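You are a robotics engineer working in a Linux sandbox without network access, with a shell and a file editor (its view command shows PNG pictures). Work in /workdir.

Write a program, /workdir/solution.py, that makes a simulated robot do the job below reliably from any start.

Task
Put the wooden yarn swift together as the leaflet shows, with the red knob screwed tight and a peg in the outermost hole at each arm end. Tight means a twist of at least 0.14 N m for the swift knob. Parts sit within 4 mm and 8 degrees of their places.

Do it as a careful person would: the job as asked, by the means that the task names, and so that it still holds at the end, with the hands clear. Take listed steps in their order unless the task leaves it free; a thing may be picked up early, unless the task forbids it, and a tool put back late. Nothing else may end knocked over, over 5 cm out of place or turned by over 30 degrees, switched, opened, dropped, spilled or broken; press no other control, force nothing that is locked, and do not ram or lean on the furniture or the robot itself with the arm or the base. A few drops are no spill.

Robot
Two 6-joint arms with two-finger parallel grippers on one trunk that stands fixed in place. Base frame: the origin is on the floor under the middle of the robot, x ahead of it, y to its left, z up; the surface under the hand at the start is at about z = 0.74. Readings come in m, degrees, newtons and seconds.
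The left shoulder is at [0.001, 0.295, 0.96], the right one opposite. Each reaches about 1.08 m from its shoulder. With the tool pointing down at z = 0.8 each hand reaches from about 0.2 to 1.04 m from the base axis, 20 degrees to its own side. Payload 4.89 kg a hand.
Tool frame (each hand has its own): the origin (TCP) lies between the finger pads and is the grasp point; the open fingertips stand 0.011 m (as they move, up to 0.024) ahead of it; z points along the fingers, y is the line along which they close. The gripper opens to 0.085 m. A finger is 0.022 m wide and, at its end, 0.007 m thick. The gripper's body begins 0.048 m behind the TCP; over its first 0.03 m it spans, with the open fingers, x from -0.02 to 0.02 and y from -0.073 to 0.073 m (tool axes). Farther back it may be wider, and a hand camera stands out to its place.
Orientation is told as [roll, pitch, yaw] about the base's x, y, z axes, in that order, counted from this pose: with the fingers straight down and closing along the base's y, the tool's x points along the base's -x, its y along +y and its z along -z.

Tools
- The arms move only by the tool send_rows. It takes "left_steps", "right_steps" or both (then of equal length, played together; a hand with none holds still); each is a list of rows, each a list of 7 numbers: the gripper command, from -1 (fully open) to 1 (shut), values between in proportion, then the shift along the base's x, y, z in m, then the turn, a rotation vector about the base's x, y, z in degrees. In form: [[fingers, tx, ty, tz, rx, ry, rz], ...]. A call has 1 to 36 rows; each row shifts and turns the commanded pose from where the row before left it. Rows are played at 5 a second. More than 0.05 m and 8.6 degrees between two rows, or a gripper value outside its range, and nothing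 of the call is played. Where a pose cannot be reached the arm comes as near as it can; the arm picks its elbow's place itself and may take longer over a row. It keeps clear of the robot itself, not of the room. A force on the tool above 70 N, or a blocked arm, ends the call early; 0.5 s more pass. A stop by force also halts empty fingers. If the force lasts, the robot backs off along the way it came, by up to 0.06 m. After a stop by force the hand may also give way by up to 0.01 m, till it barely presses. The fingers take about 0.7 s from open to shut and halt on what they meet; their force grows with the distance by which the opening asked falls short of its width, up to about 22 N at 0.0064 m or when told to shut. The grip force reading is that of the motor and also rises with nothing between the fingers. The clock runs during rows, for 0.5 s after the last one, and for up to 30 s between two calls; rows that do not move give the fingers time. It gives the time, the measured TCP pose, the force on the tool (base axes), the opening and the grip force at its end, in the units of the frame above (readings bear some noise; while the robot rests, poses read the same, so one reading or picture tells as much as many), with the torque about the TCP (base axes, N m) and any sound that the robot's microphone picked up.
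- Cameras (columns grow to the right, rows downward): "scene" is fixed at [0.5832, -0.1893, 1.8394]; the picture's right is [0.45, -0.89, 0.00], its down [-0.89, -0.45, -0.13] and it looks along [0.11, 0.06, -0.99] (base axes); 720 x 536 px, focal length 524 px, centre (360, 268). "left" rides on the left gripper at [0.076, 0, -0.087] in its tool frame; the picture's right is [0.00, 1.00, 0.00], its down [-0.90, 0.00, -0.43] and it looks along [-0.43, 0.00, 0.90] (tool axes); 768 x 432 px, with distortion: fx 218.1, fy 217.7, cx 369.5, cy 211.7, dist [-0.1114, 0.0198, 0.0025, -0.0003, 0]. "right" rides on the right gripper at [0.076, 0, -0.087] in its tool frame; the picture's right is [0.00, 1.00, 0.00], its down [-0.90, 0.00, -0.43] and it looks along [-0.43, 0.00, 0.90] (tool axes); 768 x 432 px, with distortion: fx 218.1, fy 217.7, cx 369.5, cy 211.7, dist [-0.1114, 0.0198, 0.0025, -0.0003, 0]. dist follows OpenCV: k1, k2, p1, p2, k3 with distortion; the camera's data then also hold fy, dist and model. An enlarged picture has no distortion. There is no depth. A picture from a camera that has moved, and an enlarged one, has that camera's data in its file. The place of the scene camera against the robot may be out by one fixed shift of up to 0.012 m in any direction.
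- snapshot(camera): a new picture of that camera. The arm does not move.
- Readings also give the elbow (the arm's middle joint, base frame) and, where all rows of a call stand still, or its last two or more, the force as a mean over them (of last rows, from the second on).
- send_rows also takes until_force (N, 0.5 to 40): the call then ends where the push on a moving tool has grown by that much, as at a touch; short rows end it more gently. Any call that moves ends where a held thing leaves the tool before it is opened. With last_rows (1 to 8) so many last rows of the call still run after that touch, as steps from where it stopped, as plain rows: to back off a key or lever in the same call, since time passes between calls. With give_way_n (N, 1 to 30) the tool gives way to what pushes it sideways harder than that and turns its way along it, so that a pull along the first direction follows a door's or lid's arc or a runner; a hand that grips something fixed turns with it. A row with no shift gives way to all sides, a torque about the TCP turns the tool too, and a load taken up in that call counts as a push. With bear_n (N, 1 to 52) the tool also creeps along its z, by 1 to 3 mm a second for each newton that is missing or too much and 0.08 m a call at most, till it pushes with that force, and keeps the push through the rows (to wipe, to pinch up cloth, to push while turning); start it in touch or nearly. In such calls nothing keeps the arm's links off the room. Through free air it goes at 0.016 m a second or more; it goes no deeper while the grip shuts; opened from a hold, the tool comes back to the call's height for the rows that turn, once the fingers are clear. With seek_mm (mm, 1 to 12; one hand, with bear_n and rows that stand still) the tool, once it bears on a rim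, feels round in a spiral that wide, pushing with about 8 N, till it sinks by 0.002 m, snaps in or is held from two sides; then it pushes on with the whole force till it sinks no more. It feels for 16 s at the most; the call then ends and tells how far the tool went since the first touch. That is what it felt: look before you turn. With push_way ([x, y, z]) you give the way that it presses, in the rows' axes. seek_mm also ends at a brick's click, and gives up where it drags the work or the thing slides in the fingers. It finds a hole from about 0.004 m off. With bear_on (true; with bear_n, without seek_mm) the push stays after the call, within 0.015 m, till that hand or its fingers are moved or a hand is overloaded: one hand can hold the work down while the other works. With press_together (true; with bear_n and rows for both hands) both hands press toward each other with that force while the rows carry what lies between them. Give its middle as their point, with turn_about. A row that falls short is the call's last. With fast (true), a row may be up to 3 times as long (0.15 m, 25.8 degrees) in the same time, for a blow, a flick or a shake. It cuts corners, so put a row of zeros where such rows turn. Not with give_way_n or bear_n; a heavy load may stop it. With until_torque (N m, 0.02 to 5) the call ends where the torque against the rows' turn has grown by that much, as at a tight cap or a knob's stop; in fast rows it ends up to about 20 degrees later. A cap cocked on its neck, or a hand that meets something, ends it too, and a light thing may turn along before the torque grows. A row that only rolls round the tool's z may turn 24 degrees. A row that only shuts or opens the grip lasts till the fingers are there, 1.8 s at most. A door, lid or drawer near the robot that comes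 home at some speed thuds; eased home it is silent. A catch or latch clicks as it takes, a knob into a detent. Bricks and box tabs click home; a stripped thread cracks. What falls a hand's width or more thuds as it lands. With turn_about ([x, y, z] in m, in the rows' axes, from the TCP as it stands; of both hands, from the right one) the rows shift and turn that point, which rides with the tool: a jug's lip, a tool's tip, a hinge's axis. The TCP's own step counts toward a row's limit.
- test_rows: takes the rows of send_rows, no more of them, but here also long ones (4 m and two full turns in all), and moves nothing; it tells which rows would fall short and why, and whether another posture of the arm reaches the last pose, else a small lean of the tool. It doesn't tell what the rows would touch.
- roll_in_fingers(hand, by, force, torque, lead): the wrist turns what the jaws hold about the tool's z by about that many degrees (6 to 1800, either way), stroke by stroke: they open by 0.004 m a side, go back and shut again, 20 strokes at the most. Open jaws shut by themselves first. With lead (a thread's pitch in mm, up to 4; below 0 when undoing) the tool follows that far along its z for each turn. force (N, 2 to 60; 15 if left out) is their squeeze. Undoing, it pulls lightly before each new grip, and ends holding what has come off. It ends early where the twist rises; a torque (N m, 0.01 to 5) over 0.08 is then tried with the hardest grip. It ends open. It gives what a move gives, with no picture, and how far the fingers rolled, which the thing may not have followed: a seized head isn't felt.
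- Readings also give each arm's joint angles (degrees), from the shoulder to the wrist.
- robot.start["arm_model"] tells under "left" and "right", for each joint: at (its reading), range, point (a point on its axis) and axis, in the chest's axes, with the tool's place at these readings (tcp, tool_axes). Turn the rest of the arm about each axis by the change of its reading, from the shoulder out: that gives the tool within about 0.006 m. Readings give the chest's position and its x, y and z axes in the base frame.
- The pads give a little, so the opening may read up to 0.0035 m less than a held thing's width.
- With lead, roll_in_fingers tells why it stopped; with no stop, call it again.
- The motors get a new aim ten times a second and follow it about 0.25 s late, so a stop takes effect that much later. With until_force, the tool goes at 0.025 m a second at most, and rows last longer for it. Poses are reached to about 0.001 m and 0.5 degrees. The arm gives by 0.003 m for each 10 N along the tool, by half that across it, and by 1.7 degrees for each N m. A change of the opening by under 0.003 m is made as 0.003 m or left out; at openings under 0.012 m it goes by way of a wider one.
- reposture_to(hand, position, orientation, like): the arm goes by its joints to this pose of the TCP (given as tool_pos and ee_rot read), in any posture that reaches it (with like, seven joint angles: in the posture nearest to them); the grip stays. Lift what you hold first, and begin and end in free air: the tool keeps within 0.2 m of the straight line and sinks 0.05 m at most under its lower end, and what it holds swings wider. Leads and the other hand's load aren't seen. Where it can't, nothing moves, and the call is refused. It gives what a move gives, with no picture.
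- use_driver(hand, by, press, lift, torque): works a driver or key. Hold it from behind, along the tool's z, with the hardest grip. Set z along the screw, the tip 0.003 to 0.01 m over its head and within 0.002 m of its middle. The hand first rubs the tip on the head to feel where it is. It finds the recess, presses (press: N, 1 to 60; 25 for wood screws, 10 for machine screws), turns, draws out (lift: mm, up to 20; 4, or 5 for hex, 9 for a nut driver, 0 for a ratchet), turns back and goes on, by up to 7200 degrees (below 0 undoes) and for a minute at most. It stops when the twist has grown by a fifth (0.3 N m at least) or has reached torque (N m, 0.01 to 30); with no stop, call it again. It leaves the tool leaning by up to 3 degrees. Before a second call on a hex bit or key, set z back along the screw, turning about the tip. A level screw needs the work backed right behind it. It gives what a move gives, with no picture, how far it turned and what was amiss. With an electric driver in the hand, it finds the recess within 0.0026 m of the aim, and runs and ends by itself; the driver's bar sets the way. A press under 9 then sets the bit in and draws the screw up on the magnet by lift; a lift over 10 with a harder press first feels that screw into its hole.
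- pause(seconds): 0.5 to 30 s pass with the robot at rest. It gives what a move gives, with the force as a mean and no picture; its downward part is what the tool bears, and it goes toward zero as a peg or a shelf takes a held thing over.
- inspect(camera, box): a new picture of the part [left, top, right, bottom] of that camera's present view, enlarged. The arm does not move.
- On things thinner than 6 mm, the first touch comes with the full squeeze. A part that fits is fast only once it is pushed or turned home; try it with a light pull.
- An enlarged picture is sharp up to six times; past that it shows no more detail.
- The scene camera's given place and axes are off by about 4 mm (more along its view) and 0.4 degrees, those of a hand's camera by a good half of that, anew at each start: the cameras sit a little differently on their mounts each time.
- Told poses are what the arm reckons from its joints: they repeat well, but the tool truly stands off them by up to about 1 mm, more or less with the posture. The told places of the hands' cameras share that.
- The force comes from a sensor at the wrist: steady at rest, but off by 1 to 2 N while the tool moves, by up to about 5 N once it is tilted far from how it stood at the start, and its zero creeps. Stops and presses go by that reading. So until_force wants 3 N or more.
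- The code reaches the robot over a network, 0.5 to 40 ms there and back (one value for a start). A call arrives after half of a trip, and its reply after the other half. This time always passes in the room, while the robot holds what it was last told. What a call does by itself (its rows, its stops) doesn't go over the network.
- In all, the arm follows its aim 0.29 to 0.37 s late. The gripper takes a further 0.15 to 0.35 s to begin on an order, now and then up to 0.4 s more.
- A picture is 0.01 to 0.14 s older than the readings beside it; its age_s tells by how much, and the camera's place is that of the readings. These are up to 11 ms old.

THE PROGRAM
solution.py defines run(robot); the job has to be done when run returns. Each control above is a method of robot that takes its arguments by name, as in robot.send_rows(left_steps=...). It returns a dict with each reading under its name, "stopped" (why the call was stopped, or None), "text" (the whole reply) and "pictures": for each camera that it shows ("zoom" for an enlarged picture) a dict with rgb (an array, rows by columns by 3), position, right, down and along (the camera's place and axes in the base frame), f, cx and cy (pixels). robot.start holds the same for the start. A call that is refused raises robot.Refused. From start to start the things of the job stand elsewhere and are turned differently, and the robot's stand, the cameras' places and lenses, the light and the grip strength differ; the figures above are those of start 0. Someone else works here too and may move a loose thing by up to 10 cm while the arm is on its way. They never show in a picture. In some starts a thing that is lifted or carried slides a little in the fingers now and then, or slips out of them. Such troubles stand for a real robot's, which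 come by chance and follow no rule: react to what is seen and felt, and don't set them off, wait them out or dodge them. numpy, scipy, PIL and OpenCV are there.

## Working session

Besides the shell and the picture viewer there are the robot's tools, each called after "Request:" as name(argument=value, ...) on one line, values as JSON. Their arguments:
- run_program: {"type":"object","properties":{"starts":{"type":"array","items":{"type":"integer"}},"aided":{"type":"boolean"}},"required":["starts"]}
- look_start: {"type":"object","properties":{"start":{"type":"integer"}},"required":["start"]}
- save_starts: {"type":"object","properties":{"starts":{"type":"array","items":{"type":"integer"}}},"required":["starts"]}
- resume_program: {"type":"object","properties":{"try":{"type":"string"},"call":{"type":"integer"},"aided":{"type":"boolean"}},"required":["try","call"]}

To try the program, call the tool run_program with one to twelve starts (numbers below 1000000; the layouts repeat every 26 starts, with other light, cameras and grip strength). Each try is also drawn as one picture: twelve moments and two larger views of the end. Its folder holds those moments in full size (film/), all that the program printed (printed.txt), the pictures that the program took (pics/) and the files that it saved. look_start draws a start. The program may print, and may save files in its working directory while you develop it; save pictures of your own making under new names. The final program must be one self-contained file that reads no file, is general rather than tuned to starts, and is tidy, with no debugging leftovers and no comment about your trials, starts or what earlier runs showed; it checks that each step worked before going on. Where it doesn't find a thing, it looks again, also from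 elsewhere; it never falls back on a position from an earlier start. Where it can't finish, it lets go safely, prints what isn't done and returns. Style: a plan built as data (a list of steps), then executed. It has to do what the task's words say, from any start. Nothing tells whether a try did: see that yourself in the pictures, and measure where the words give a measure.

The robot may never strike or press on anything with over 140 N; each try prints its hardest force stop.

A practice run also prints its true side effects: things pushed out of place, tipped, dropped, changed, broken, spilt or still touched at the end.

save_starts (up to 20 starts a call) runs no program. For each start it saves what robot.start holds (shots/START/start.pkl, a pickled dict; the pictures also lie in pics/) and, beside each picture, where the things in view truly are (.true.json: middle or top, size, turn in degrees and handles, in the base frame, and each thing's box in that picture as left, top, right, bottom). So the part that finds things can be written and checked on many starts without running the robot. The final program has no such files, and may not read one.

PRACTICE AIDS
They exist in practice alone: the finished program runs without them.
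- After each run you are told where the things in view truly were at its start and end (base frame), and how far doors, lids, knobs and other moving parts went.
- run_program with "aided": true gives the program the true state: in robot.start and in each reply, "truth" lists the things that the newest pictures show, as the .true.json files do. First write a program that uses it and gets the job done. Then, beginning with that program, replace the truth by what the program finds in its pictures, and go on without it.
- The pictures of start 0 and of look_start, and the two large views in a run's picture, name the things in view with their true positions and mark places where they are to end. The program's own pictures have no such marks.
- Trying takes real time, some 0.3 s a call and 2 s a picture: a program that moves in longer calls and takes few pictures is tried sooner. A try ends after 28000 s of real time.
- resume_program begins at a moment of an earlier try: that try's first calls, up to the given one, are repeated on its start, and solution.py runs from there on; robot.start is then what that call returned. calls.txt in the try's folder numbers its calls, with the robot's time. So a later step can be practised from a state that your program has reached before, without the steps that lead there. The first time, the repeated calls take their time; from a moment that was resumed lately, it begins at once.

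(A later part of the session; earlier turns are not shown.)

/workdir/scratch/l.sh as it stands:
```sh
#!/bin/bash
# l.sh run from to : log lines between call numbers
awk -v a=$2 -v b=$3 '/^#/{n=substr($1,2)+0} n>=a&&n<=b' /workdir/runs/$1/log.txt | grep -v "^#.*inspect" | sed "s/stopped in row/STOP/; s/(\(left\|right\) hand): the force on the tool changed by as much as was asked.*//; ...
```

```bash
cd /workdir && cat src/e_hand.py src/f_bench.py
```

```text
# ---------------------------------------------------------------- the hands

DOWN = np.diag([-1.0, 1.0, -1.0])
WIDEST = 85 * MM


def tool_pose(position, yaw=0.0, lean=0.0):
    """The tool pointing down and leaning toward the yaw; its camera is on the side away from the yaw."""
    return pose_of(position, turn(UP * yaw) @ turn((0, -lean, 0)) @ DOWN)


class Hand:
    """One arm with its gripper and camera. It keeps track of the pose it was told and of what it holds."""

    def __init__(self, robot, name):
        self.robot, self.name = robot, name
        model = robot.start["arm_model"][name]
        points, axes = np.array(model["point"]), np.array(model["axis"])
        self.base = points[0] + robot.start["chest position"]
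        self.sideways = (points[5] - points[0]) @ axes[1]
        self.span = np.linalg.norm(np.cross(np.diff(points[[1, 3, 4]], axis=0), axes[1]), axis=1).sum()
        self.wrist = abs((points[6] - points[5]) @ axes[5])
        self.length = abs((model["tcp"] - points[5]) @ axes[6])
        self.offset = np.zeros(3)
        self.read(robot.start)
        self.aim, self.opening = self.pose, WIDEST
        self.lens = View(robot.start["pictures"][name])
        self.camera, self.mount = inverse(self.pose) @ self.lens.told, np.eye(4)
        self.held, self.hold = None, None

    def read(self, reply):
        angles = reply[f"{self.name}_ee_rot"]
        self.pose = pose_of(reply[f"{self.name}_tool_pos"] + self.offset,
                            Rotation.from_euler("xyz", angles, degrees=True).as_matrix() @ DOWN)
        self.width = reply[f"{self.name}_width"]
        self.force = np.array(reply[f"{self.name}_force"])

    def correct(self, mount, shift):
        """Take over how the camera sits on its mount and how far the arm's reckoning is out."""
        self.mount, self.offset = mount, self.offset + shift
        self.pose, self.aim = shifted(self.pose, shift), shifted(self.aim, shift)

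    def posture(self, pose):
        """For a tool pose: the share of its span that the arm needs, its heading and the tool's spin from that."""
        centre = pose[:3, 3] - self.length * pose[:3, 2] - self.base
        heading = bearing(centre) - np.degrees(np.arcsin(np.clip(self.sideways / np.hypot(*centre[:2]), -1, 1)))
        across = along(heading + 90)
        outward = unit(np.cross(pose[:3, 2], across))
        joint = centre - self.sideways * across - self.wrist * outward
        return np.linalg.norm(joint) / self.span, heading, bearing(-outward @ pose[:3, :2])

    def strain(self, pose):
        """How awkward a pose is for the arm; infinite where it is out of reach."""
        stretch, _, spin = self.posture(pose)
        if not 0.4 < stretch < 0.994 or abs(spin) > 170:
            return np.inf
        return 3 * ramp(stretch, 0.95, 0.994) ** 2 + (spin / 170) ** 2

    def drawn_in(self, pose):
        """The pose, brought toward the arm's base as far as is needed to reach it."""
        while self.posture(pose)[0] > 0.996:
            pose = shifted(pose, along(self.posture(pose)[1]) * -MM)
        return pose

    def between(self, start, end, pace, turn_pace=8):
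        """Poses on the way from one pose to another; the wrist never turns through its dead angle."""
        ends = []
        for pose in (start, end):
            _, heading, spin = self.posture(pose)
            lean = turn_between(turn(UP * (heading + spin)) @ DOWN, pose[:3, :3])
            ends.append(np.concatenate([pose[:3, 3], lean, [heading + spin]]))
        change = ends[1] - ends[0]
        count = max(np.linalg.norm(change[:3]) / pace, (np.linalg.norm(change[3:6]) + abs(change[6])) / turn_pace, 1)
        return [pose_of(v[:3], turn(v[3:6]) @ turn(UP * v[6]) @ DOWN)
                for v in np.linspace(*ends, int(np.ceil(count)) + 1)[1:]]

    def play(self, poses, **options):
        """Send the rows that lead through the poses. Returns why the arm stopped early, if it did."""
        fingers = 1 - 2 * self.opening / WIDEST
        for first in range(0, len(poses), 36):
            path = [self.aim, *poses[first:first + 36]]
            rows = [[float(value) for value in (fingers, *(b - a)[:3, 3], *turn_between(a[:3, :3], b[:3, :3]))]
                    for a, b in zip(path, path[1:])]
            reply = self.robot.send_rows(**{f"{self.name}_steps": rows}, **options)
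            self.read(reply)
            astray = np.linalg.norm((self.pose - path[-1])[:3, 3]) > 3 * MM
            self.aim = self.pose if reply["stopped"] or astray else path[-1]
            self.check_hold()
            if reply["stopped"]:
                return reply["stopped"]
        return None

    def check_hold(self):
        if self.held and self.width < self.held.shape.size[1] - 7 * MM:
            lost, self.held = self.held, None
            lost.pose = self.pose @ self.hold
            raise Trouble(f"the {lost.name} slipped out of the fingers")

    def move(self, *targets, pace=40 * MM):
        """Go through free air and come to rest."""
        stops = [self.aim, *targets]
        path = [self.drawn_in(pose) for a, b in zip(stops, stops[1:]) for pose in self.between(a, b, pace)]
        stopped = self.play(path + path[-1:] * 2)
        if stopped or np.linalg.norm((self.pose - targets[-1])[:3, 3]) > 5 * MM:
            raise Trouble(f"the {self.name} hand did not get where it was sent ({stopped})")

    def sink(self, height, pace, force=4.0):
        """Go slowly straight down until the TCP is at a height, or to a touch. Returns whether there was one."""
        target = raised(self.aim, height - self.aim[2, 3])
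        return self.play(self.between(self.aim, target, pace), until_force=force) is not None

    def settle(self, target, point=(0, 0, 0), play=0.35 * MM):
        """Put a point of the tool right where a pose has it. Coming from one side makes the joints' friction repeat."""
        aside = UP * 5 * MM + along(self.posture(target)[1] + 90) * 2.5 * MM
        for gain in (1, 1, 0.7, 0.6, 0.5, 0.5):
            self.aim = shifted(self.aim, gain * (apply(self.pose, point) - apply(self.aim, point)))
            self.play([shifted(target, aside * share) for share in (1, 1, 1, 0.5, 0, 0)])
            if np.linalg.norm((apply(self.pose, point) - apply(target, point))[:2]) < play:
                break
        self.aim = raised(self.aim, (self.pose - self.aim)[2, 3])

    def set_opening(self, opening):
        self.opening = min(opening, WIDEST)
        self.play([self.aim])

    def view(self, picture):
        view = View({**picture, "position": picture["position"] + self.offset}, self.mount)
        view.tool = view.told @ inverse(self.camera)
        view.blockers.append((gripper_shape(self.width), view.tool))
        return view

    def overview(self):
        return self.view(self.robot.snapshot(camera=self.name)["pictures"][self.name])

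    def close_up(self, points):
        """An enlarged picture of the region round some points."""
        pixels = self.lens.project(points, self.pose @ self.camera @ self.mount)
        low, high = np.clip(pixels.min(0), 0, self.lens.size), np.clip(pixels.max(0), 0, self.lens.size)
        half = np.minimum(np.maximum((high - low) / 2 + 6, (64, 36)), self.lens.size / 2)
        middle = np.clip((low + high) / 2, half, self.lens.size - half)
        box = [int(round(value)) for value in (*(middle - half), *(middle + half))]
        return self.view(self.robot.inspect(camera=self.name, box=box)["pictures"]["zoom"])


# ---------------------------------------------------------------- what is where

class Thing:
    def __init__(self, name, shape):
        self.name, self.shape = name, shape
        self.pose, self.seated, self.racked = None, False, False


def twins(shape, pose):
    """The poses in which a thing looks the same as in this one."""
    return [pose @ level(0, 0, 0, yaw) for yaw in range(0, 360, 10 if shape.round else 180)]


def middle_of(shape, pose, margin=0.0):
    """Points round the part of a thing that a close-up has to show."""
    half = np.minimum(shape.size[:2] / 2, 0.11 if shape is RACK else 0.03) + margin
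    return apply(pose, list(itertools.product((-half[0], half[0]), (-half[1], half[1]), (0, shape.height))))


class Bench:
    """The table, the things on it and the room between them."""

    def __init__(self):
        kit = [("rack", RACK), ("lower arm", LOWER_ARM), ("upper arm", UPPER_ARM), ("cross foot", CROSS_FOOT),
               ("pin foot", PIN_FOOT), ("knob", KNOB), ("spacer", SPACER), ("leaflet", LEAFLET)]
        self.things = [Thing(*entry) for entry in kit + [("washer", WASHER)] * 2 + [("peg", PEG)] * 4]
        self.map = None

    def one(self, shape):
        return next(thing for thing in self.things if thing.shape is shape)

    def besides(self, *left_out):
        """Shape and pose of each thing whose place is known, except these."""
        return [(thing.shape, thing.pose) for thing in self.things if thing.pose is not None and thing not in left_out]

    def near(self, pose, *left_out):
        """The things that may show beside or in front of something at a pose."""
        return [(shape, place) for shape, place in self.besides(*left_out) if shape.distance(place, pose[:3, 3]) < 0.13]

    def shift(self, things, old, new):
        """Things that move as one went from an old pose to a new one."""
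        for thing in things:
            thing.pose = new @ inverse(old) @ thing.pose

    def swift(self):
        return [thing for thing in self.things if thing.seated]

    def gap(self, balls, *left_out):
        """The least distance between some balls and the things."""
        middle = balls[:, :3].mean(0)
        extent = np.linalg.norm(balls[:, :3] - middle, axis=1).max() + 0.1
        return min([0.05] + [np.min(shape.distance(pose, balls[:, :3]) - balls[:, 3])
                             for shape, pose in self.besides(*left_out) if shape.distance(pose, middle) < extent])

    def room(self, tool, opening, *left_out):
        """How near the gripper comes to anything. Its fingertips may go right down to the table."""
        balls = gripper_hull(opening)
        balls[:, :3] = apply(tool, balls[:, :3])
        above = balls[:, 2] - balls[:, 3] - TABLE
        return min(self.gap(balls, *left_out), above[balls[:, 3] > 0].min() - 5 * MM) if above.min() > 0 else 0.0

    def room_for(self, thing, pose):
        """How near a carried thing comes to anything else."""
        points = apply(pose, thing.shape.hull())
        return min(self.gap(np.pad(points, ((0, 0), (0, 1))), thing), points[:, 2].min() - TABLE)


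# ---------------------------------------------------------------- ways to grip

HOVER = 45 * MM

# The tool's pose in the thing's axes, the opening of the fingers on it, and how awkward that is.
Grip = namedtuple("Grip", "tool width cost")

# The height at which the pads meet a thing, how far the fingertips reach below that, and the least height of the tips.
PADS = {SPACER: (14, 9, 3), KNOB: (15, 8, 3), WASHER: (1.5, 3, -4), PEG: (74, 23.5, 0)}


def pitched_grip(shape, lean, pads, offset=0.0):
    """A grip across the thing's y, with the tool leaning about the line along which the fingers close."""
    height, depth, lowest = np.array(pads) * MM
    slope = np.radians(abs(lean))
    depth = min(depth, (height - lowest - 11 * MM * np.sin(slope)) / np.cos(slope))
    tool = nudge(tool_pose((offset, 0, height), 0, lean), (0, 0, depth - reach_of_fingers(shape.size[1]), 0, 0, 0))
    return Grip(tool, shape.size[1], abs(lean) / 12)


def grips_of(shape, loose=False):
    """The grips with which a thing can be put on the swift or, if loose, merely be moved."""
    if shape.round:
        steepest = {WASHER: 10, KNOB: 35 if loose else 0}.get(shape, 35)
        leans = [lean for lean in (0, 10, -10, 18, -18, 26, -26, 35, -35) if abs(lean) <= steepest]
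        return [pitched_grip(shape, lean, PADS[shape]) for lean in leans]
    pads = (shape.height / MM / 2 + 2, shape.height / MM / 2 - 2, 3)
    ways = [(35, 0), (35, 12), (35, -12)] + [(-38, 0), (-38, 15), (-38, 28), (38, -28)] * loose
    return [pitched_grip(shape, lean, pads, offset * MM) for offset, lean in ways]


def presses_on(shape):
    """Ways to set both fingertips on top of a thing, so as to slide it."""
    opening = 12 * MM if shape.round else 60 * MM
    for lean, twist in itertools.product((0, 18, 32, -32, -45, -55), (0, 12, -12)):
        tool = tool_pose((0, 0, 0), 90 + twist, lean)
        corner = apply(tool, (np.sign(lean) * 11 * MM, 0, reach_of_fingers(opening) + MM))
        yield Grip(shifted(tool, UP * shape.height - corner), opening, abs(lean) / 20 + abs(twist) / 12)


Stance = namedtuple("Stance", "cost pose opening")


def best_stance(bench, hand, thing, poses, tool, width, lift=HOVER):
    """Of several poses for a thing, the one where the hand has most reach and room, and the opening to use."""
    strains = [hand.strain(pose @ tool) + hand.strain(raised(pose @ tool, lift)) for pose in poses]
    best = Stance(np.inf, None, None)
    for index in np.argsort(strains):
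        if strains[index] >= best.cost:
            break
        low = poses[index] @ tool
        for margin in np.array([7, 4.5, 2.5]) * MM:
            opening = width + 2 * margin
            room = min(bench.room(raised(low, height), gap, thing)
                       for height, gap in ((0, width), (0, opening), (0.02, opening), (0.045, opening)))
            cost = strains[index] + 6 * ramp(min(room, margin), 7 * MM, 0) ** 2 + ramp(room, 15 * MM, 0)
            if room > 1.5 * MM and cost < best.cost:
                best = Stance(cost, poses[index], opening)
            if room > margin:
                break
    return best


# ---------------------------------------------------------------- where to build

def footprint_gap(shape, pose, points):
    """The distance, seen from above, from points to a thing."""
    if shape.round:
        return np.linalg.norm(points[..., :2] - apply(pose, UP * shape.height / 2)[:2], axis=-1) - shape.size[0] / 2
    local = (points[..., :2] - pose[:2, 3]) @ pose[:2, :2]
    if shape is LEAFLET:
        local = local - (LEAFLET.size[0] / 2, 0)
    return np.linalg.norm(np.maximum(np.abs(local) - shape.size[:2] / 2, 0), axis=-1)


def spine(shape, places, yaw=0.0):
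    """For places (x, y, yaw), points along the middle line of a thing that lies there."""
    half = (shape.size[0] - shape.size[1]) / 2 + 6 * MM * (not shape.round)
    angles = np.radians(places[:, 2] + yaw)
    steps = np.linspace(-half, half, 1 + int(half / 0.012))
    return places[:, None, :2] + steps[:, None] * np.stack([np.cos(angles), np.sin(angles)], 1)[:, None]


def overreach(hand, points, reach):
    """How much farther than so far from the arm's base some points lie."""
    return np.linalg.norm(points[..., :2] - hand.base[:2], axis=-1) - reach


def places_on(bench, step, yaws):
    front, right, left = bench.map.top
    return np.array(list(itertools.product(np.arange(front, front + 0.42, step), np.arange(right, left, step), yaws)))


def choose_site(bench, hands):
    """The best spots to build on, each with the loose things that would be in the way there."""
    foot, rack = bench.one(PIN_FOOT), bench.one(RACK)
    places = np.vstack([[*foot.pose[:2, 3], yaw_of(foot.pose)], places_on(bench, 0.01, np.arange(0, 180, 7.5))])
    far = np.max([overreach(hand, places, 0.85) for hand in hands], 0)
    moved = (np.arange(len(places)) > 0)[far < 0.035]
    places, far = places[far < 0.035], far[far < 0.035]
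    bars = [(shape, spine(shape, places, yaw)) for shape, yaw in YAWS.items()]
    pegger = min(hands, key=lambda hand: overreach(hand, rack.pose[:3, 3], 0))
    farthest = np.max([overreach(pegger, points, 0.90).max(1) for _, points in bars[2:]], 0)
    inside = np.min([bench.map.inside(points).min(1) - shape.size[1] / 2 for shape, points in bars[:2]], 0)
    costs = 1.0 * moved + 2 * ramp(far, 0, 0.035) ** 2 + 3 * ramp(farthest, 0, 0.13) + 2 * ramp(inside, 0.05, 0.01) ** 2
    costs[(farthest > 0.13) | (inside < 0.008)] = np.inf
    blocked = {}
    earlier = {CROSS_FOOT: 1, SPACER: 2, LOWER_ARM: 2, UPPER_ARM: 3, KNOB: 4, RACK: 4, LEAFLET: 4}
    for thing in (thing for thing in bench.things if thing.shape in earlier):
        gap = np.min([footprint_gap(thing.shape, thing.pose, points).min(1) - shape.size[1] / 2
                      for shape, points in bars[:earlier[thing.shape]]], 0)
        least = 0.03 if thing.shape in (RACK, LEAFLET) else 0.018
        crowding = 1.5 * ramp(gap, least + 0.035, least) ** 2
        blocked[thing] = gap < least
        costs += np.where(blocked[thing], np.inf if thing.shape in (RACK, LEAFLET) else 4 - thing.shape.round, crowding)
    return [(level(*places[i, :2], TABLE, places[i, 2]), [thing for thing in blocked if blocked[thing][i]])
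            for i in np.argsort(costs)[:400:10] if np.isfinite(costs[i])]


def outline_at(site, thing):
    """The bars of the swift that a loose thing has to keep out of the way of."""
    count = 4 if thing.shape in (KNOB, WASHER, PEG) else 3 if thing.shape is UPPER_ARM else 2
    return [(shape, site @ level(0, 0, 0, yaw)) for shape, yaw in list(YAWS.items())[:count]]


def free_spots(bench, hands, thing, kept_free):
    """Places to put a thing down, away from other things and from what is kept free, the handiest first."""
    shape = thing.shape
    places = places_on(bench, 0.015, [0] if shape.round else np.arange(0, 180, 10))
    places = places[np.min([overreach(hand, places, 0.86) for hand in hands], 0) < 0]
    points = spine(shape, places)
    gap = np.min([footprint_gap(*other, points).min(1) for other in bench.besides(thing) + kept_free], 0) - shape.size[1] / 2
    inside = bench.map.inside(points).min(1) - shape.size[1] / 2
    costs = 3 * ramp(gap, 0.06, 0.02) ** 2 + 2 * ramp(inside, 0.06, 0.01) ** 2 \
        + 3 * np.linalg.norm(places[:, :2] - thing.pose[:2, 3], axis=1)
    costs[(gap < 0.02) | (inside < 0.01)] = np.inf
    return [level(*places[i, :2], TABLE, places[i, 2]) for i in np.argsort(costs)[:60:6] if np.isfinite(costs[i])]


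def slides_of(bench, hands, thing):
    """Straight shifts that bring a far thing near, the best first, each with the things that lie in its way."""
    shape, found = thing.shape, []
    for way, length in itertools.product(range(100, 270, 10), np.arange(0.02, 0.25, 0.01)):
        places = np.array([[*(thing.pose[:3, 3] + along(way) * step)[:2], yaw_of(thing.pose)]
                           for step in np.arange(0.01, length + MM, 0.01)])
        far = min(overreach(hand, places[-1], 0.89) for hand in hands)
        if far < 0.025:
            gaps = {other: footprint_gap(other.shape, other.pose, spine(shape, places)).min() - shape.size[1] / 2
                    for other in bench.things if other.pose is not None and other is not thing and not other.racked}
            blockers = [other for other, gap in gaps.items() if gap < 8 * MM]
            if not any(other.seated or other.shape in (RACK, LEAFLET) for other in blockers):
                crowding = sum(ramp(gap, 0.03, 8 * MM) for gap in gaps.values())
                found.append((10 * length + ramp(far, 0, 0.025) + crowding + 2 * len(blockers), along(way) * length, blockers))
    return [entry[1:] for entry in sorted(found, key=lambda entry: entry[0])]
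```

```bash
cd /workdir && cat src/g_looking.py
```

```text
# ---------------------------------------------------------------- moving about and looking

# The bar of the same size that has its notch on top.
NOTCHED = {LOWER_ARM: LOWER_ARM, UPPER_ARM: LOWER_ARM, PIN_FOOT: PIN_FOOT, CROSS_FOOT: PIN_FOOT}

# Where the hand cameras look the table over from: x, y for the left, y for the right, z, yaw for the left.
LOOKOUTS = [(0.63, 0.14, -0.40, 1.17, 0), (0.70, 0.24, -0.50, 1.13, -25), (0.66, 0.05, -0.31, 1.10, 20)]

# Views that show up a camera's mount: the tool's spin and lean, where in the picture the bar lies, and how far off.
CHECK_VIEWS = [(0, 0, 0, -0.3, 0.17), (-100, 0, 0.8, -0.6, 0.15), (0, -25, -0.8, 0, 0.2), (0, 25, -0.8, -0.6, 0.15),
               (100, 25, 0.8, -0.6, 0.15), (100, -25, 0.8, 0, 0.2)]

PARKED = {"left": (0.50, 0.52, 1.05), "right": (0.50, -0.68, 1.05)}


class Looker:
    """Moves the hands about over the bench and finds out where things are."""

    def __init__(self, robot):
        self.robot, self.bench = robot, Bench()
        self.hands = [Hand(robot, name) for name in ("left", "right")]

    def room_on_way(self, hand, path):
        """How near the gripper and its load come to anything along a path."""
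        rooms = [self.bench.room(pose, max(hand.opening, hand.width), hand.held) for pose in path]
        if hand.held:
            rooms += [self.bench.room_for(hand.held, pose @ hand.hold) for pose in path]
        return min(rooms)

    def travel(self, hand, target):
        """Rise no higher than is needed to pass over things, cross, and come down to the target."""
        for other in self.hands:
            if other is not hand and apart(target, pose_of(PARKED[hand.name])) > 0:
                self.park(other)
        self.cross(hand, target)

    def cross(self, hand, target):
        for floor in min(hand.aim[2, 3], target[2, 3]) + np.arange(0, 0.25, 0.012):
            start, end = (raised(pose, max(0.0, floor - pose[2, 3])) for pose in (hand.aim, target))
            start, end = (hand.drawn_in(pose) for pose in (start, end))
            if self.room_on_way(hand, [start, *hand.between(start, end, 12 * MM, 3)]) > 14 * MM:
                break
        hand.move(start, end, target, pace=(25 if hand.held else 45) * MM)

    def park(self, hand):
        place = tool_pose(PARKED[hand.name])
        if apart(hand.aim, place) > 0.02:
            self.cross(hand, place)

    def look_over(self, lookout):
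        """Map the table from a pair of wide pictures."""
        x, *ys, z, yaw = lookout
        for hand, y, side in zip(self.hands, ys, (1, -1)):
            if (hand.aim[1, 3] - y) * side < -0.05:
                self.park(hand)
        for hand, y, side in zip(self.hands, ys, (1, -1)):
            tool = tool_pose((0, 0, 0), side * yaw, 10)
            hand.opening = WIDEST
            self.cross(hand, shifted(tool, np.array((x, y, z)) - (tool @ hand.camera)[:3, 3]))
        table = TableMap([hand.overview() for hand in self.hands])
        if self.bench.map:
            table.top = self.bench.map.top
        self.bench.map = table

    def verify(self, thing, guess):
        """Fit a thing to the wide pictures near a guess, and judge that by a close-up."""
        shape, others = thing.shape, self.bench.near(guess, thing)
        wide = self.bench.map.views_of(guess)
        rough = locate(wide, shape, guess, 14 * MM, 0 if shape.round else 4, 3, others)
        if rough.score < 0.2:
            return rough
        hand = min(self.hands, key=lambda hand: apart(hand.pose, guess))
        view = hand.close_up(middle_of(shape, rough.pose, 15 * MM))
        fit = locate([view], shape, rough.pose, 4 * MM, 0 if shape.round else 1, 3, others)
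        score = (rough.score + 2 * fit.score) / 3
        if shape in NOTCHED:
            lips = marks_of([view], NOTCHED[shape], fit.pose, others).marks.get("lip", 0.0)
            score *= 1 - 0.5 * (ramp(lips, 0.5, 0.2) if shape is NOTCHED[shape] else ramp(lips, 0.2, 0.5))
        return Fit(level(*fit.pose[:2, 3], TABLE, yaw_of(fit.pose)), score, fit.marks)

    def find(self, thing):
        """Look for a loose thing where it last was and then wherever its colour shows."""
        guesses = [] if thing.pose is None else [level(*thing.pose[:2, 3], TABLE, yaw_of(thing.pose))]
        thing.pose = None
        guesses += self.bench.map.patches(thing.shape, 3, taken=self.bench.besides())
        best = Fit(None, 0.0, {})
        for guess in guesses:
            if thing.shape is RACK and guess[0, 0] < 0:
                guess = guess @ level(0, 0, 0, 180)
            best = max(best, self.verify(thing, guess), key=lambda fit: fit.score)
            if best.score > 0.62:
                break
        thing.pose = best.pose if best.score > 0.45 else None

    def find_rack(self):
        """What stands in the rack goes along with it."""
        rack = self.bench.one(RACK)
        before = rack.pose
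        self.find(rack)
        if rack.pose is None:
            rack.pose = before
        elif before is None:
            for shape, places in ((PEG, RACK_PEGS), (WASHER, RACK_WASHERS)):
                for thing, place in zip((thing for thing in self.bench.things if thing.shape is shape), places):
                    thing.pose, thing.racked = rack.pose @ place, True
        else:
            self.bench.shift([thing for thing in self.bench.things if thing.racked], before, rack.pose)

    def fit_swift(self, views, reach, turn_reach, *left_out):
        """Fit what has been put together as one body."""
        swift, base = self.bench.swift(), self.bench.one(PIN_FOOT).pose
        body = group(base, [(thing.shape, thing.pose) for thing in swift])
        fit = locate(views, body, base, reach, turn_reach, 1.0, self.bench.near(base, *swift, *left_out))
        if fit.score > 0.35:
            self.bench.shift(swift, base, level(*fit.pose[:2, 3], TABLE, yaw_of(fit.pose)))
        return fit.score > 0.35

    def survey(self):
        """Find everything, from further lookouts if something does not show from the first."""
        bench = self.bench
        wanted = [thing for thing in bench.things if not thing.seated and thing.shape is not LEAFLET]
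        for lookout in LOOKOUTS:
            self.look_over(lookout)
            if bench.one(LEAFLET).pose is None:
                bench.one(LEAFLET).pose = bench.map.find_leaflet(View(self.robot.start["pictures"]["scene"])).pose
            if bench.swift():
                views = bench.map.views_of(bench.one(PIN_FOOT).pose)
                self.fit_swift(views, 12 * MM, 4) or self.fit_swift(views, 0.11, 30)
            for thing in wanted:
                if thing.shape is RACK:
                    self.find_rack()
                elif not thing.racked:
                    self.find(thing)
            wanted = [thing for thing in wanted if thing.pose is None]
            if not wanted:
                return
        raise Stuck(f"the {wanted[0].name} is nowhere to be seen")

    def check_camera(self, hand, thing):
        """Work out how a camera sits on its mount, and how high its arm takes the table to be, from views of a bar."""
        middle = apply(thing.pose, UP * thing.shape.height)
        heading, views = hand.posture(tool_pose(middle))[1], []
        for spin, lean, *sight, distance in CHECK_VIEWS:
            tool = tool_pose((0, 0, 0), heading + spin, lean)
            tool = shifted(tool, middle - apply(tool @ hand.camera, unit(np.array([*sight, 1])) * distance))
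            while self.bench.room(tool, WIDEST) < 20 * MM:
                tool = raised(tool, 15 * MM)
            if np.isfinite(hand.strain(tool)):
                self.travel(hand, tool)
                views.append(hand.close_up(middle_of(thing.shape, thing.pose, 8 * MM)))
        mount, fits = calibrate(views, thing.shape, thing.pose, self.bench.near(thing.pose, thing))
        if sum(fit.score > 0.6 for fit in fits) < 4:
            raise Trouble(f"the {thing.name} did not show well enough to check the {hand.name} camera")
        hand.correct(mount, UP * (TABLE - fits[0].pose[2, 3]))

    def check_cameras(self):
        bars = [self.bench.one(shape) for shape in (LOWER_ARM, UPPER_ARM, CROSS_FOOT)]
        for hand in self.hands:
            self.check_camera(hand, min(bars, key=lambda bar: abs(overreach(hand, bar.pose[:3, 3], 0.6))))

    def look_at(self, hand, thing, reach=12 * MM):
        """Find a thing in a close-up near its last known place. Returns whether it is there."""
        shape, others = thing.shape, self.bench.near(thing.pose, thing)
        view = hand.close_up(middle_of(shape, thing.pose, reach))
        fit = locate([view], shape, thing.pose, reach, 0 if shape.round else 3, 1.0, others)
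        if fit.score > 0.45:
            thing.pose = fit.pose
        return fit.score > 0.45

    def measure_hold(self, hand):
        """See how the held thing sits between the pads: it can slide and tip there, but hardly twist."""
        thing = hand.held
        shape, guess = thing.shape, hand.pose @ hand.hold
        points = middle_of(shape, guess, 5 * MM) if shape is not PEG else apply(guess, PEG.hull()[:32] * (2, 2, 1))
        view = hand.close_up(points)
        guess, others = view.tool @ hand.hold, self.bench.near(guess, thing)
        spread = (5, 0.5, 2.5, 0.8, 5, 0 if shape.round else 0.8)
        fit = refine([view], shape, guess, spread, 2.5 * MM, others)
        if fit.score < 0.7:
            slid = search([view], shape, guess, (15 * MM, 1.5 * MM), 0, others)
            fit = max(fit, refine([view], shape, slid, spread, 3 * MM, others), key=lambda fit: fit.score)
        if fit.score > 0.4:
            hand.hold = inverse(view.tool) @ fit.pose
        return fit.score > 0.4
```

```bash
cd /workdir && cat src/h_steps.py src/i_plan.py
```

```text
# ---------------------------------------------------------------- picking up and putting down

class Handler(Looker):
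    """Moves loose things about on the table."""

    def __init__(self, robot):
        super().__init__(robot)
        self.site = None

    def stance_at(self, hand, thing, goal, hold):
        poses = twins(thing.shape, raised(goal, 5 * MM if thing.shape is WASHER else 0))
        lift = max(HOVER, TABLE + PIN.height + 15 * MM - goal[2, 3])
        return best_stance(self.bench, hand, thing, poses, inverse(hold), thing.shape.size[1], lift)

    def choose_grip(self, things, goal, loose):
        """The hand, thing and grip with which picking up and, if there is a goal, putting there go most easily."""
        best, shape = (np.inf,), things[0].shape
        for grip in sorted(grips_of(shape, loose), key=lambda grip: grip.cost):
            for hand, thing in itertools.product(self.hands, things):
                if grip.cost >= best[0]:
                    break
                start = best_stance(self.bench, hand, thing, twins(shape, thing.pose), grip.tool, grip.width)
                cost = grip.cost + start.cost
                if cost < best[0] and goal is not None:
                    cost += self.stance_at(hand, thing, goal, inverse(grip.tool)).cost
                best = min(best, (cost, hand, thing, grip, start), key=lambda entry: entry[0])
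        return best[1:]

    def approach(self, hand, thing, grip, stance, lift=HOVER):
        """Look at a thing from above it and line the fingers up. Returns the pose that they have to sink to."""
        twin = inverse(thing.pose) @ stance.pose
        hand.opening = max(stance.opening, thing.shape.size[1] + 30 * MM)
        self.travel(hand, raised(stance.pose @ grip.tool, lift))
        if not self.look_at(hand, thing):
            thing.racked = False
            raise Trouble(f"the {thing.name} is not where it was")
        thing.pose = level(*thing.pose[:2, 3], stance.pose[2, 3], yaw_of(thing.pose)) @ twin
        hand.opening = stance.opening
        hand.settle(raised(thing.pose @ grip.tool, lift - 10 * MM), play=0.6 * MM)
        return thing.pose @ grip.tool

    def take(self, hand, thing, grip, stance):
        """Grip a thing and lift it clear."""
        if hand.sink(self.approach(hand, thing, grip, stance)[2, 3], 3.5 * MM, 5):
            raise Trouble(f"the fingers met something beside the {thing.name}")
        hand.set_opening(0.0)
        if abs(hand.width - grip.width) > 3 * MM:
            hand.set_opening(stance.opening)
            raise Trouble(f"the fingers did not close on the {thing.name} as they should")
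        hand.held, thing.racked = thing, False
        hand.hold = inverse(raised(grip.tool, (hand.pose - thing.pose @ grip.tool)[2, 3]))
        hand.move(raised(hand.aim, (30 if thing.shape is PEG else 15) * MM), pace=8 * MM)

    def let_go(self, hand, opening):
        """Open the fingers and rise clear of what they held."""
        thing, hand.held = hand.held, None
        thing.pose = hand.pose @ hand.hold
        hand.set_opening(opening)
        hand.move(raised(hand.aim, HOVER), pace=10 * MM)

    def put_down(self, hand, spot):
        thing = hand.held
        stance = self.stance_at(hand, thing, spot, hand.hold)
        self.travel(hand, raised(stance.pose, 35 * MM) @ inverse(hand.hold))
        self.measure_hold(hand)
        tool = stance.pose @ inverse(hand.hold)
        hand.move(raised(tool, 35 * MM))
        hand.sink(tool[2, 3] + 8 * MM, 4 * MM) or hand.sink(tool[2, 3] - 4 * MM, 1.5 * MM)
        if (hand.pose - tool)[2, 3] > 8 * MM:
            raise Trouble(f"something is in the way of the {thing.name}")
        self.let_go(hand, stance.opening)
        thing.pose = stance.pose
        if not self.look_at(hand, thing):
            raise Trouble(f"the {thing.name} does not lie as it should")

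    def lay(self, thing, spots):
        """Move a thing to the first of some spots on the table that can be managed."""
        self.draw_near(thing)
        for spot in spots:
            way = self.choose_grip([thing], spot, loose=True)
            if way:
                self.take(*way)
                return self.put_down(way[0], spot)
        raise Trouble(f"there is no way to move the {thing.name}")

    def lay_aside(self, thing):
        self.lay(thing, free_spots(self.bench, self.hands, thing, outline_at(self.site, thing)))

    def choose_slide(self, thing):
        """A shift that brings a far thing near, what is in its way, and the hand and press that can do it."""
        ways = [(hand, press, best_stance(self.bench, hand, thing, twins(thing.shape, thing.pose), press.tool,
                                          press.width, 25 * MM))
                for hand, press in itertools.product(self.hands, presses_on(thing.shape))]
        ways = sorted((way for way in ways if way[2].pose is not None), key=lambda way: way[1].cost + way[2].cost)
        for (shift, blockers), (hand, press, stance) in itertools.product(slides_of(self.bench, self.hands, thing), ways):
            path = [shifted(stance.pose, shift * share) @ press.tool for share in np.linspace(1, 0, 12)]
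            if all(np.isfinite(hand.strain(pose)) and self.bench.room(pose, press.width, thing, *blockers) > 6 * MM
                   for pose in path):
                return shift, blockers, hand, press, stance._replace(opening=press.width)
        raise Trouble(f"the {thing.name} lies out of reach")

    def draw_near(self, thing):
        """If a thing lies too far off to grip well, slide it nearer with the fingertips on top of it."""
        way = self.choose_grip([thing], None, loose=True)
        if way and way[2].cost + way[3].cost < 3 or min(overreach(hand, thing.pose[:3, 3], 0.9) for hand in self.hands) < 0:
            return
        shift, blockers, hand, press, stance = self.choose_slide(thing)
        lane = [(thing.shape, shifted(thing.pose, shift * share)) for share in np.linspace(0, 1, 8)]
        for blocker in blockers:
            self.lay(blocker, free_spots(self.bench, self.hands, blocker, lane))
        height = self.approach(hand, thing, press, stance, 25 * MM)[2, 3]
        if not hand.sink(height - 6 * MM, 1.5 * MM) or hand.pose[2, 3] > height + 6 * MM:
            raise Trouble(f"the fingertips missed the {thing.name}")
        hand.move(raised(hand.aim, -2.5 * MM), shifted(raised(hand.aim, -2.5 * MM), shift), pace=8 * MM)
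        thing.pose, hand.opening = shifted(thing.pose, shift), WIDEST
        hand.move(raised(hand.aim, HOVER), pace=10 * MM)
        if not self.look_at(hand, thing, 20 * MM):
            raise Trouble(f"the {thing.name} did not slide along")


# ---------------------------------------------------------------- building

# Small sideways offsets with which a hole is tried, one after the other.
TRIALS = np.array([(0, 0), (0, 0), (1.2, 0), (-1.2, 0), (0, 1.2), (0, -1.2)]) * MM


class Worker(Handler):
    """Puts the parts on the swift."""

    def place_of(self, seat):
        """Where a part belongs, by what has been put together so far."""
        carrier = self.bench.one(seat.on).pose
        return level(*apply(carrier, (seat.out, 0, 0))[:2], TABLE + seat.height, yaw_of(carrier) + seat.yaw)

    def take_for(self, seat):
        """Pick up a part for a seat. One that cannot be gripped suitably is first brought to a better spot."""
        things = [thing for thing in self.bench.things if thing.shape is seat.shape and not thing.seated]
        way = self.choose_grip(things, self.place_of(seat), loose=False)
        if not way:
            self.lay_aside(things[0])
            way = self.choose_grip(things, self.place_of(seat), loose=False)
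        if not way:
            raise Trouble(f"the {things[0].name} cannot be gripped where it lies")
        self.take(*way)
        return way[0]

    def look_past_load(self, hand, tool, target):
        """Go near a tool pose, to where the camera sees a target point past the held thing."""
        marks = target + np.vstack([ring(9 * MM)[0][::4] * 9 * MM, UP * -8 * MM])
        ahead = along(bearing(-tool[:3, 0]))
        for forward, sideways in ((0, 0), (45, 0), (0, 45), (0, -45), (45, 45), (45, -45), (25, 0), (-30, 55), (-30, -55)):
            pose = shifted(tool, (ahead * forward + np.cross(UP, ahead) * sideways) * MM)
            eye = (pose @ hand.camera)[:3, 3]
            hidden = gripper_shape(hand.width).hides(pose, marks, eye) | hand.held.shape.hides(pose @ hand.hold, marks, eye)
            if not hidden.any() and np.isfinite(hand.strain(pose)) and self.room_on_way(hand, [pose]) > 8 * MM:
                return self.travel(hand, pose)
        self.travel(hand, tool)

    def sight_pin(self, hand):
        """Fit the swift and then the tip of its pin to a close-up. Returns the pin's place."""
        foot = self.bench.one(PIN_FOOT)
        load = [(hand.held.shape, hand.pose @ hand.hold)]
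        top = max(thing.pose[2, 3] + thing.shape.height for thing in self.bench.swift())
        view = hand.close_up(np.vstack([middle_of(SPACER, level(*foot.pose[:2, 3], top - SPACER.height), 20 * MM),
                                        apply(foot.pose, PIN.hull()[-8:] * (4, 4, 1))]))
        view.blockers += load
        if not self.fit_swift([view], 8 * MM, 3, hand.held):
            raise Trouble("the swift is not where it was")
        others = [(thing.shape, thing.pose) for thing in self.bench.swift() if thing is not foot]
        fit = refine([view], PIN, foot.pose, (1, 1, 0.3, 0, 0, 0), 1.2 * MM, others)
        return view, (fit.pose if fit.score > 0.4 else foot.pose)[:2, 3]

    def sight_seat(self, hand, seat):
        """Where exactly the held part has to go, as the camera of its hand sees it."""
        carrier = self.bench.one(seat.on)
        if seat.shape is PEG:
            mouth = raised(self.place_of(seat), seat.entry)
            view = hand.close_up(middle_of(WASHER, mouth, 25 * MM))
            view.blockers.append((PEG, hand.pose @ hand.hold))
            end = pose_of((-seat.out, 0, 0))
            fit = locate([view], group(inverse(end), [(carrier.shape, np.eye(4))]), carrier.pose @ inverse(end),
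                         8 * MM, 2, 1.0, self.bench.near(mouth, carrier, hand.held))
            if fit.score < 0.4:
                raise Trouble("the end of the arm is not where it was")
            return level(*fit.pose[:2, 3], TABLE + seat.height)
        view, pin = self.sight_pin(hand)
        if seat.shape is UPPER_ARM:
            fit = locate([view], carrier.shape, carrier.pose, 2 * MM, 6, 0.5, self.bench.near(carrier.pose, carrier, hand.held))
            carrier.pose = fit.pose if fit.score > 0.35 else carrier.pose
        return level(*pin, TABLE + seat.height, yaw_of(self.place_of(seat)))

    def lower(self, hand, tool, seat):
        """Feel the held part down toward its seat, going on after a mere catch. Returns how far above it it rests."""
        for height, pace in ((seat.entry - 5 * MM, 1.2 * MM), (seat.notch + 4 * MM, 3 * MM), (-3 * MM, 1.2 * MM)):
            while (before := (hand.pose - tool)[2, 3]) > height and hand.sink(tool[2, 3] + height, pace):
                left = (hand.pose - tool)[2, 3]
                if not 2 * MM < left < min(before - MM, seat.entry - 1.5 * MM):
                    return left
        return (hand.pose - tool)[2, 3]

    def fit_on(self, hand, seat, depth):
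        """Bring the held part over its seat and lower it by at least the depth. Returns the opening to let go with."""
        thing = hand.held
        for trial in TRIALS:
            stance = self.stance_at(hand, thing, self.place_of(seat), hand.hold)
            if stance.pose is None:
                raise Trouble(f"the {thing.name} sits badly in the fingers")
            yaw, clear = yaw_of(stance.pose), seat.entry + (22 if thing.shape is PEG else 14) * MM
            goal = self.place_of(seat)
            goal = level(*goal[:3, 3], yaw)
            mouth = goal[:3, 3] + UP * (seat.entry + seat.notch)
            self.look_past_load(hand, raised(goal, clear + seat.notch) @ inverse(hand.hold), mouth)
            self.measure_hold(hand)
            seen = self.sight_seat(hand, seat)
            yaw += 0 if thing.shape.round else wrap(yaw_of(seen) - yaw, 180)
            tool = shifted(level(*seen[:3, 3], yaw), (*trial, 0)) @ inverse(hand.hold)
            hand.move(raised(tool, clear + seat.notch), pace=10 * MM)
            hand.settle(raised(tool, seat.entry + 4 * MM), apply(hand.hold, UP * seat.notch))
            if self.lower(hand, tool, seat) < seat.entry - depth:
                return stance.opening
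            hand.move(raised(tool, clear + seat.notch), pace=6 * MM)
        raise Trouble(f"the {thing.name} does not go into its place")

    def confirm(self, hand, thing, seat):
        """Check with a close-up that a part sits in its seat."""
        place = self.place_of(seat)
        thing.pose = level(*place[:3, 3], yaw_of(place) + wrap(yaw_of(thing.pose) - yaw_of(place), 180))
        if not self.look_at(hand, thing, 3 * MM) or np.linalg.norm((thing.pose - place)[:3, 3]) > 3 * MM:
            raise Trouble(f"the {thing.name} is not in its place")
        thing.pose, thing.seated = level(*thing.pose[:2, 3], place[2, 3], yaw_of(thing.pose)), True

    # ------------------------------------------------------------ the kinds of step

    def gather(self):
        """Bring the parts that lie too far off within reach."""
        for shape in (*YAWS, SPACER, KNOB):
            self.draw_near(self.bench.one(shape))

    def make_room(self):
        """Choose where to build and move aside what lies there."""
        for site, blockers in choose_site(self.bench, self.hands):
            if all(free_spots(self.bench, self.hands, thing, outline_at(site, thing)) for thing in blockers):
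                self.site = site
                for thing in sorted(blockers, key=lambda thing: thing.shape.round):
                    self.lay_aside(thing)
                return
        raise Stuck("there is no room to build the swift")

    def set_foot(self):
        foot = self.bench.one(PIN_FOOT)
        if apart(foot.pose, self.site) > 5 * MM or abs(wrap(yaw_of(foot.pose) - yaw_of(self.site), 180)) > 3:
            self.lay(foot, [self.site])
        foot.seated = True

    def put_on(self, seat):
        hand = self.take_for(seat)
        thing = hand.held
        self.let_go(hand, self.fit_on(hand, seat, seat.entry - 3.5 * MM))
        self.confirm(hand, thing, seat)


# ---------------------------------------------------------------- the plan

# A part's seat: the part that carries it, how far out on that, how it is turned against it, the height of its
# underside over the table, how far it travels from entering to sitting, and how deep its notch has to mesh.
Seat = namedtuple("Seat", "shape on out yaw height entry notch")


def on_pin(shape, height, on=PIN_FOOT, yaw=0, notch=0):
    return Seat(shape, on, 0.0, yaw, height * MM, PIN.height - (height + notch) * MM, notch * MM)


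PLAN = [
    ("find the parts", Worker.survey),
    ("check the cameras", Worker.check_cameras),
    ("gather the parts", Worker.gather),
    ("make room", Worker.make_room),
    ("set out the foot with the pin", Worker.set_foot),
    ("lay the cross foot over it", Worker.put_on, on_pin(CROSS_FOOT, 0, yaw=90, notch=12)),
    ("put on the spacer", Worker.put_on, on_pin(SPACER, 24)),
    ("put on the first washer", Worker.put_on, on_pin(WASHER, 46)),
    ("put on the lower arm", Worker.put_on, on_pin(LOWER_ARM, 49, yaw=45)),
    ("lay the upper arm over it", Worker.put_on, on_pin(UPPER_ARM, 49, on=LOWER_ARM, yaw=90, notch=9)),
    ("put on the second washer", Worker.put_on, on_pin(WASHER, 67)),
]


def run(robot):
    worker = Worker(robot)
    for name, action, *details in PLAN:
        action(worker, *details)
```

```bash
cd /workdir && scratch/l.sh 023_start4 36 60; ls runs/023_start4 runs/023_start4/film; cat runs/023_start4/printed.txt | tail -30
```

```text
#37 t68.1 r 11r d[42.2 -31.7 -24.9] -> [755.4 -310.6 802.5] [-0.1, 24.9, 93.7] w85.1 F[0.0, 0.8, 1.2] T[-0.05, -0.06, 0.02] e83.3
 fit37 UPPER_ARM #28 [634.4 -348.7 745.2] yaw 96.9 sl 0.0 d[-0.8 0.4 5.2] score 0.82 hole:1.00 notch:0.45 side:1.00
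 fit38 UPPER_ARM #28 [634.4 -348.7 745.5] yaw 96.9 sl 0.0 d[-0.7 -0.4 0.5] score 0.85 hole:1.00 notch:0.55 side:1.00
 fit39 UPPER_ARM #28 [635.5 -348.5 740.9] yaw 96.9 sl 0.0 d[-0.6 0.5 5.9] score 0.71 hole:0.96 notch:0.82 side:0.36
 fit40 UPPER_ARM #30 [636.2 -350.1 744.8] yaw 96.8 sl 0.0 d[-3.5 0.9 4.8] score 0.94 hole:1.00 notch:0.92 side:0.89
 fit41 UPPER_ARM #30 [636. -350.1 745. ] yaw 96.8 sl 0.0 d[-0.2 -0.3 0. ] score 0.93 hole:1.00 notch:0.92 side:0.86
 fit42 UPPER_ARM #30 [636.4 -350.2 744.5] yaw 96.9 sl 0.0 d[-5.7 0.6 9.5] score 0.94 hole:1.00 notch:0.92 side:0.89
 fit43 UPPER_ARM #32 [637. -349.3 744.1] yaw 96.9 sl 0.0 d[0.5 3. 4.1] score 1.00 hole:1.00 notch:1.00 side:0.99
 fit44 UPPER_ARM #32 [637. -349. 744.5] yaw 96.9 sl 0.0 d[0.2 -0.9 -0.5] score 0.99 hole:1.00 notch:1.00 side:0.98
 fit45 UPPER_ARM #32 [636.4 -353. 739.7] yaw 96.9 sl 0.0 d[-0.6 3.4 4.7] score 0.66 hole:0.96 notch:0.36 side:0.65
 fit46 UPPER_ARM #34 [633.9 -351.5 741.3] yaw 96.9 sl 0.0 d[-0.1 1.1 1.3] score 0.51 hole:0.92 notch:0.27 side:0.67 sockets:0.19
 fit47 UPPER_ARM #34 [632.5 -348.8 744.7] yaw 96.9 sl 0.0 d[-0.1 -0.3 -0.3] score 0.88 hole:1.00 notch:0.73 side:0.99 sockets:0.80
 fit48 UPPER_ARM #34 [633.6 -352.5 740.2] yaw 97.3 sl 0.0 d[-0.7 3.4 5.2] score 0.53 hole:0.88 notch:0.73 side:0.46 sockets:0.08
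 fit49 UPPER_ARM #36 [632.7 -352.4 744.3] yaw 96.8 sl 0.0 d[3.1 -0.9 4.3] score 0.97 hole:1.00 notch:0.92 side:1.00
 fit50 UPPER_ARM #36 [632.9 -352.4 744.6] yaw 96.8 sl 0.0 d[-0.2 0.3 -0.4] score 0.97 hole:1.00 notch:0.92 side:1.00
 fit51 UPPER_ARM #36 [632.5 -352.3 744. ] yaw 96.8 sl 0.0 d[5.6 -2.2 9. ] score 0.97 hole:1.00 notch:0.92 side:1.00
 fit52 UPPER_ARM #38 [632.5 -348.2 744.4] yaw 96.9 sl 0.0 d[3.3 -0.1 4.4] score 0.93 hole:1.00 notch:0.80 side:1.00
 fit53 UPPER_ARM #38 [632.8 -348.2 744.7] yaw 96.9 sl 0.0 d[-0.7 0.2 -0.3] score 0.96 hole:1.00 notch:0.87 side:1.00
 fit54 UPPER_ARM #38 [632.2 -348.3 744.1] yaw 96.9 sl 0.0 d[7.2 0.4 9.1] score 0.96 hole:1.00 notch:0.87 side:1.00
 CALIB [-1.5 -2.6 4.7] [-0.15, -0.02, 0.12] bar [634.4 -350. 740. ] yaw 96.8 sl 0.0 [0.8, 0.92, 0.99, 0.9, 0.97, 0.96]
== 2 gather the parts (call 38, t 68.1, real 61)
 GRIP 0.0s ('right', 'pin foot', 'cost', 0.0, (0.1), 'open', 50, '[891.7 -231.6 766. ] yaw 149.3 sl 0.0')
 GRIP 0.0s None
#39 t74.8 r 19r d[-256.5 -370.1 247.8] -> [499.5 -680.6 1049.6] [0.1, -0.1, -0.1] w85.1 F[0.1, 0.5, 0.2] T[-0.07, 0.03, 0.0] e102.1
#40 t80.0 l 20r d[469.8 -479.6 -239.1] -> [969. 39.8 812.4] [0.3, -31.8, -13.8] w66.4 F[0.8, 0.3, 0.5] T[-0.02, 0.13, -0.05] e41.5
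 fit55 CROSS_FOOT #41 [970.7 38.2 740.1] yaw 76.5 sl 0.0 d[-0.3 0.1 0.1] score 0.89 hole:0.72 notch:0.96 side:0.98
#42 t82.0 l 6r d[1. -1.4 -10.3] -> [970.4 37.8 801.9] [0.3, -31.8, -13.8] w60.5 F[0.8, 0.3, 0.5] T[-0.02, 0.14, -0.03] e40.6
#43 t83.9 l 6r d[-0.4 0.6 0.2] -> [970.4 39. 802.1] [0.3, -31.8, -13.8] w60.5 F[0.8, 0.0, 0.3] T[0.02, 0.11, 0.02] e40.7
#44 t85.7 l 6r d[-0.3 -0.4 0. ] -> [970.1 38.1 802.1] [0.3, -31.8, -13.8] w60.5 F[1.2, -0.4, 0.3] T[0.06, 0.19, 0.02] e40.8
#45 t89.0 l 14r d[0. 0. -21.] uf4.0 -> [969.9 38.4 786.8] [0.2, -31.8, -13.8] w60.5 F[0.8, 0.3, 1.6] T[-0.04, 0.15, -0.04] STOP 14 
#46 t93.0 l 16r d[-86.6 50. -2.5] -> [883.6 87.2 786.7] [-0.2, -32.2, -13.5] w60.5 F[3.3, -0.9, 3.9] T[-0.05, 0.12, 0.11] e71.2
#47 t95.0 l 7r d[0. 0. 45.] -> [882.8 88. 829. ] [-0.1, -31.8, -13.5] w85.1 F[0.9, 0.1, -0.3] T[0.0, 0.09, -0.03] e71.1
 fit56 CROSS_FOOT #48 [873.9 79.7 740. ] yaw -106.1 sl 0.0 d[0.6 0.9 0. ] score 0.12 hole:0.32 notch:0.00 side:0.05
Traceback (most recent call last):
 File "solution.py", line 1708, in run
 action(w, *details)
 ~~~~~~^^^^^^^^^^^^^
 File "solution.py", line 1551, in gather
 self.draw_near(self.bench.one(shape))
 ~~~~~~~~~~~~~~^^^^^^^^^^^^^^^^^^^^^^^
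 File "solution.py", line 1432, in draw_near
 raise Trouble(f"the {thing.name} did not slide along")
<run_path>.Trouble: the cross foot did not slide along

runs/023_start4:
calls.txt
f004_RACK.jpg
f006_LOWER_ARM.jpg
f008_LOWER_ARM.jpg
f010_UPPER_ARM.jpg
f012_CROSS_FOOT.jpg
f014_PIN_FOOT.jpg
f016_KNOB.jpg
f018_SPACER.jpg
f019_LOWER_ARM.jpg
f020_LOWER_ARM.jpg
f021_LOWER_ARM.jpg
f022_LOWER_ARM.jpg
f023_LOWER_ARM.jpg
f024_LOWER_ARM.jpg
f025_LOWER_ARM.jpg
f026_LOWER_ARM.jpg
f027_LOWER_ARM.jpg
f028_LOWER_ARM.jpg
f029_LOWER_ARM.jpg
f030_LOWER_ARM.jpg
f031_LOWER_ARM.jpg
f032_LOWER_ARM.jpg
f033_LOWER_ARM.jpg
f034_LOWER_ARM.jpg
f035_LOWER_ARM.jpg
f036_LOWER_ARM.jpg
f037_UPPER_ARM.jpg
f038_UPPER_ARM.jpg
f039_UPPER_ARM.jpg
f040_UPPER_ARM.jpg
f041_UPPER_ARM.jpg
f042_UPPER_ARM.jpg
f043_UPPER_ARM.jpg
f044_UPPER_ARM.jpg
f045_UPPER_ARM.jpg
f046_UPPER_ARM.jpg
f047_UPPER_ARM.jpg
f048_UPPER_ARM.jpg
f049_UPPER_ARM.jpg
f050_UPPER_ARM.jpg
f051_UPPER_ARM.jpg
f052_UPPER_ARM.jpg
f053_UPPER_ARM.jpg
f054_UPPER_ARM.jpg
f055_CROSS_FOOT.jpg
f056_CROSS_FOOT.jpg
film
film.png
fits.pkl
log.txt
pics
printed.txt
solution.py
start.pkl
state0.pkl
state1.pkl
state2.pkl

runs/023_start4/film:
00_0s.png
01_5s.png
02_18s.png
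03_27s.png
04_35s.png
05_45s.png
06_60s.png
07_65s.png
08_75s.png
09_80s.png
10_93s.png
11_95s.png
== 0 find the parts (call 0, t 0, real 0)
== 1 check the cameras (call 12, t 5.3, real 19)
   CALIB [-1.1  0.1  3.1] [0.34, -0.17, -0.1] bar [638.6 114.9 741.2] yaw 88.8 sl 0.0 [0.78, 0.94, 0.78, 0.98, 0.86, 0.9]
   CALIB [-1.5 -2.6  4.7] [-0.15, -0.02, 0.12] bar [ 634.4 -350.   740. ] yaw 96.8 sl 0.0 [0.8, 0.92, 0.99, 0.9, 0.97, 0.96]
== 2 gather the parts (call 38, t 68.1, real 61)
Traceback (most recent call last):
  File "solution.py", line 1708, in run
    action(w, *details)
    ~~~~~~^^^^^^^^^^^^^
  File "solution.py", line 1551, in gather
    self.draw_near(self.bench.one(shape))
    ~~~~~~~~~~~~~~^^^^^^^^^^^^^^^^^^^^^^^
  File "solution.py", line 1432, in draw_near
    raise Trouble(f"the {thing.name} did not slide along")
<run_path>.Trouble: the cross foot did not slide along
```

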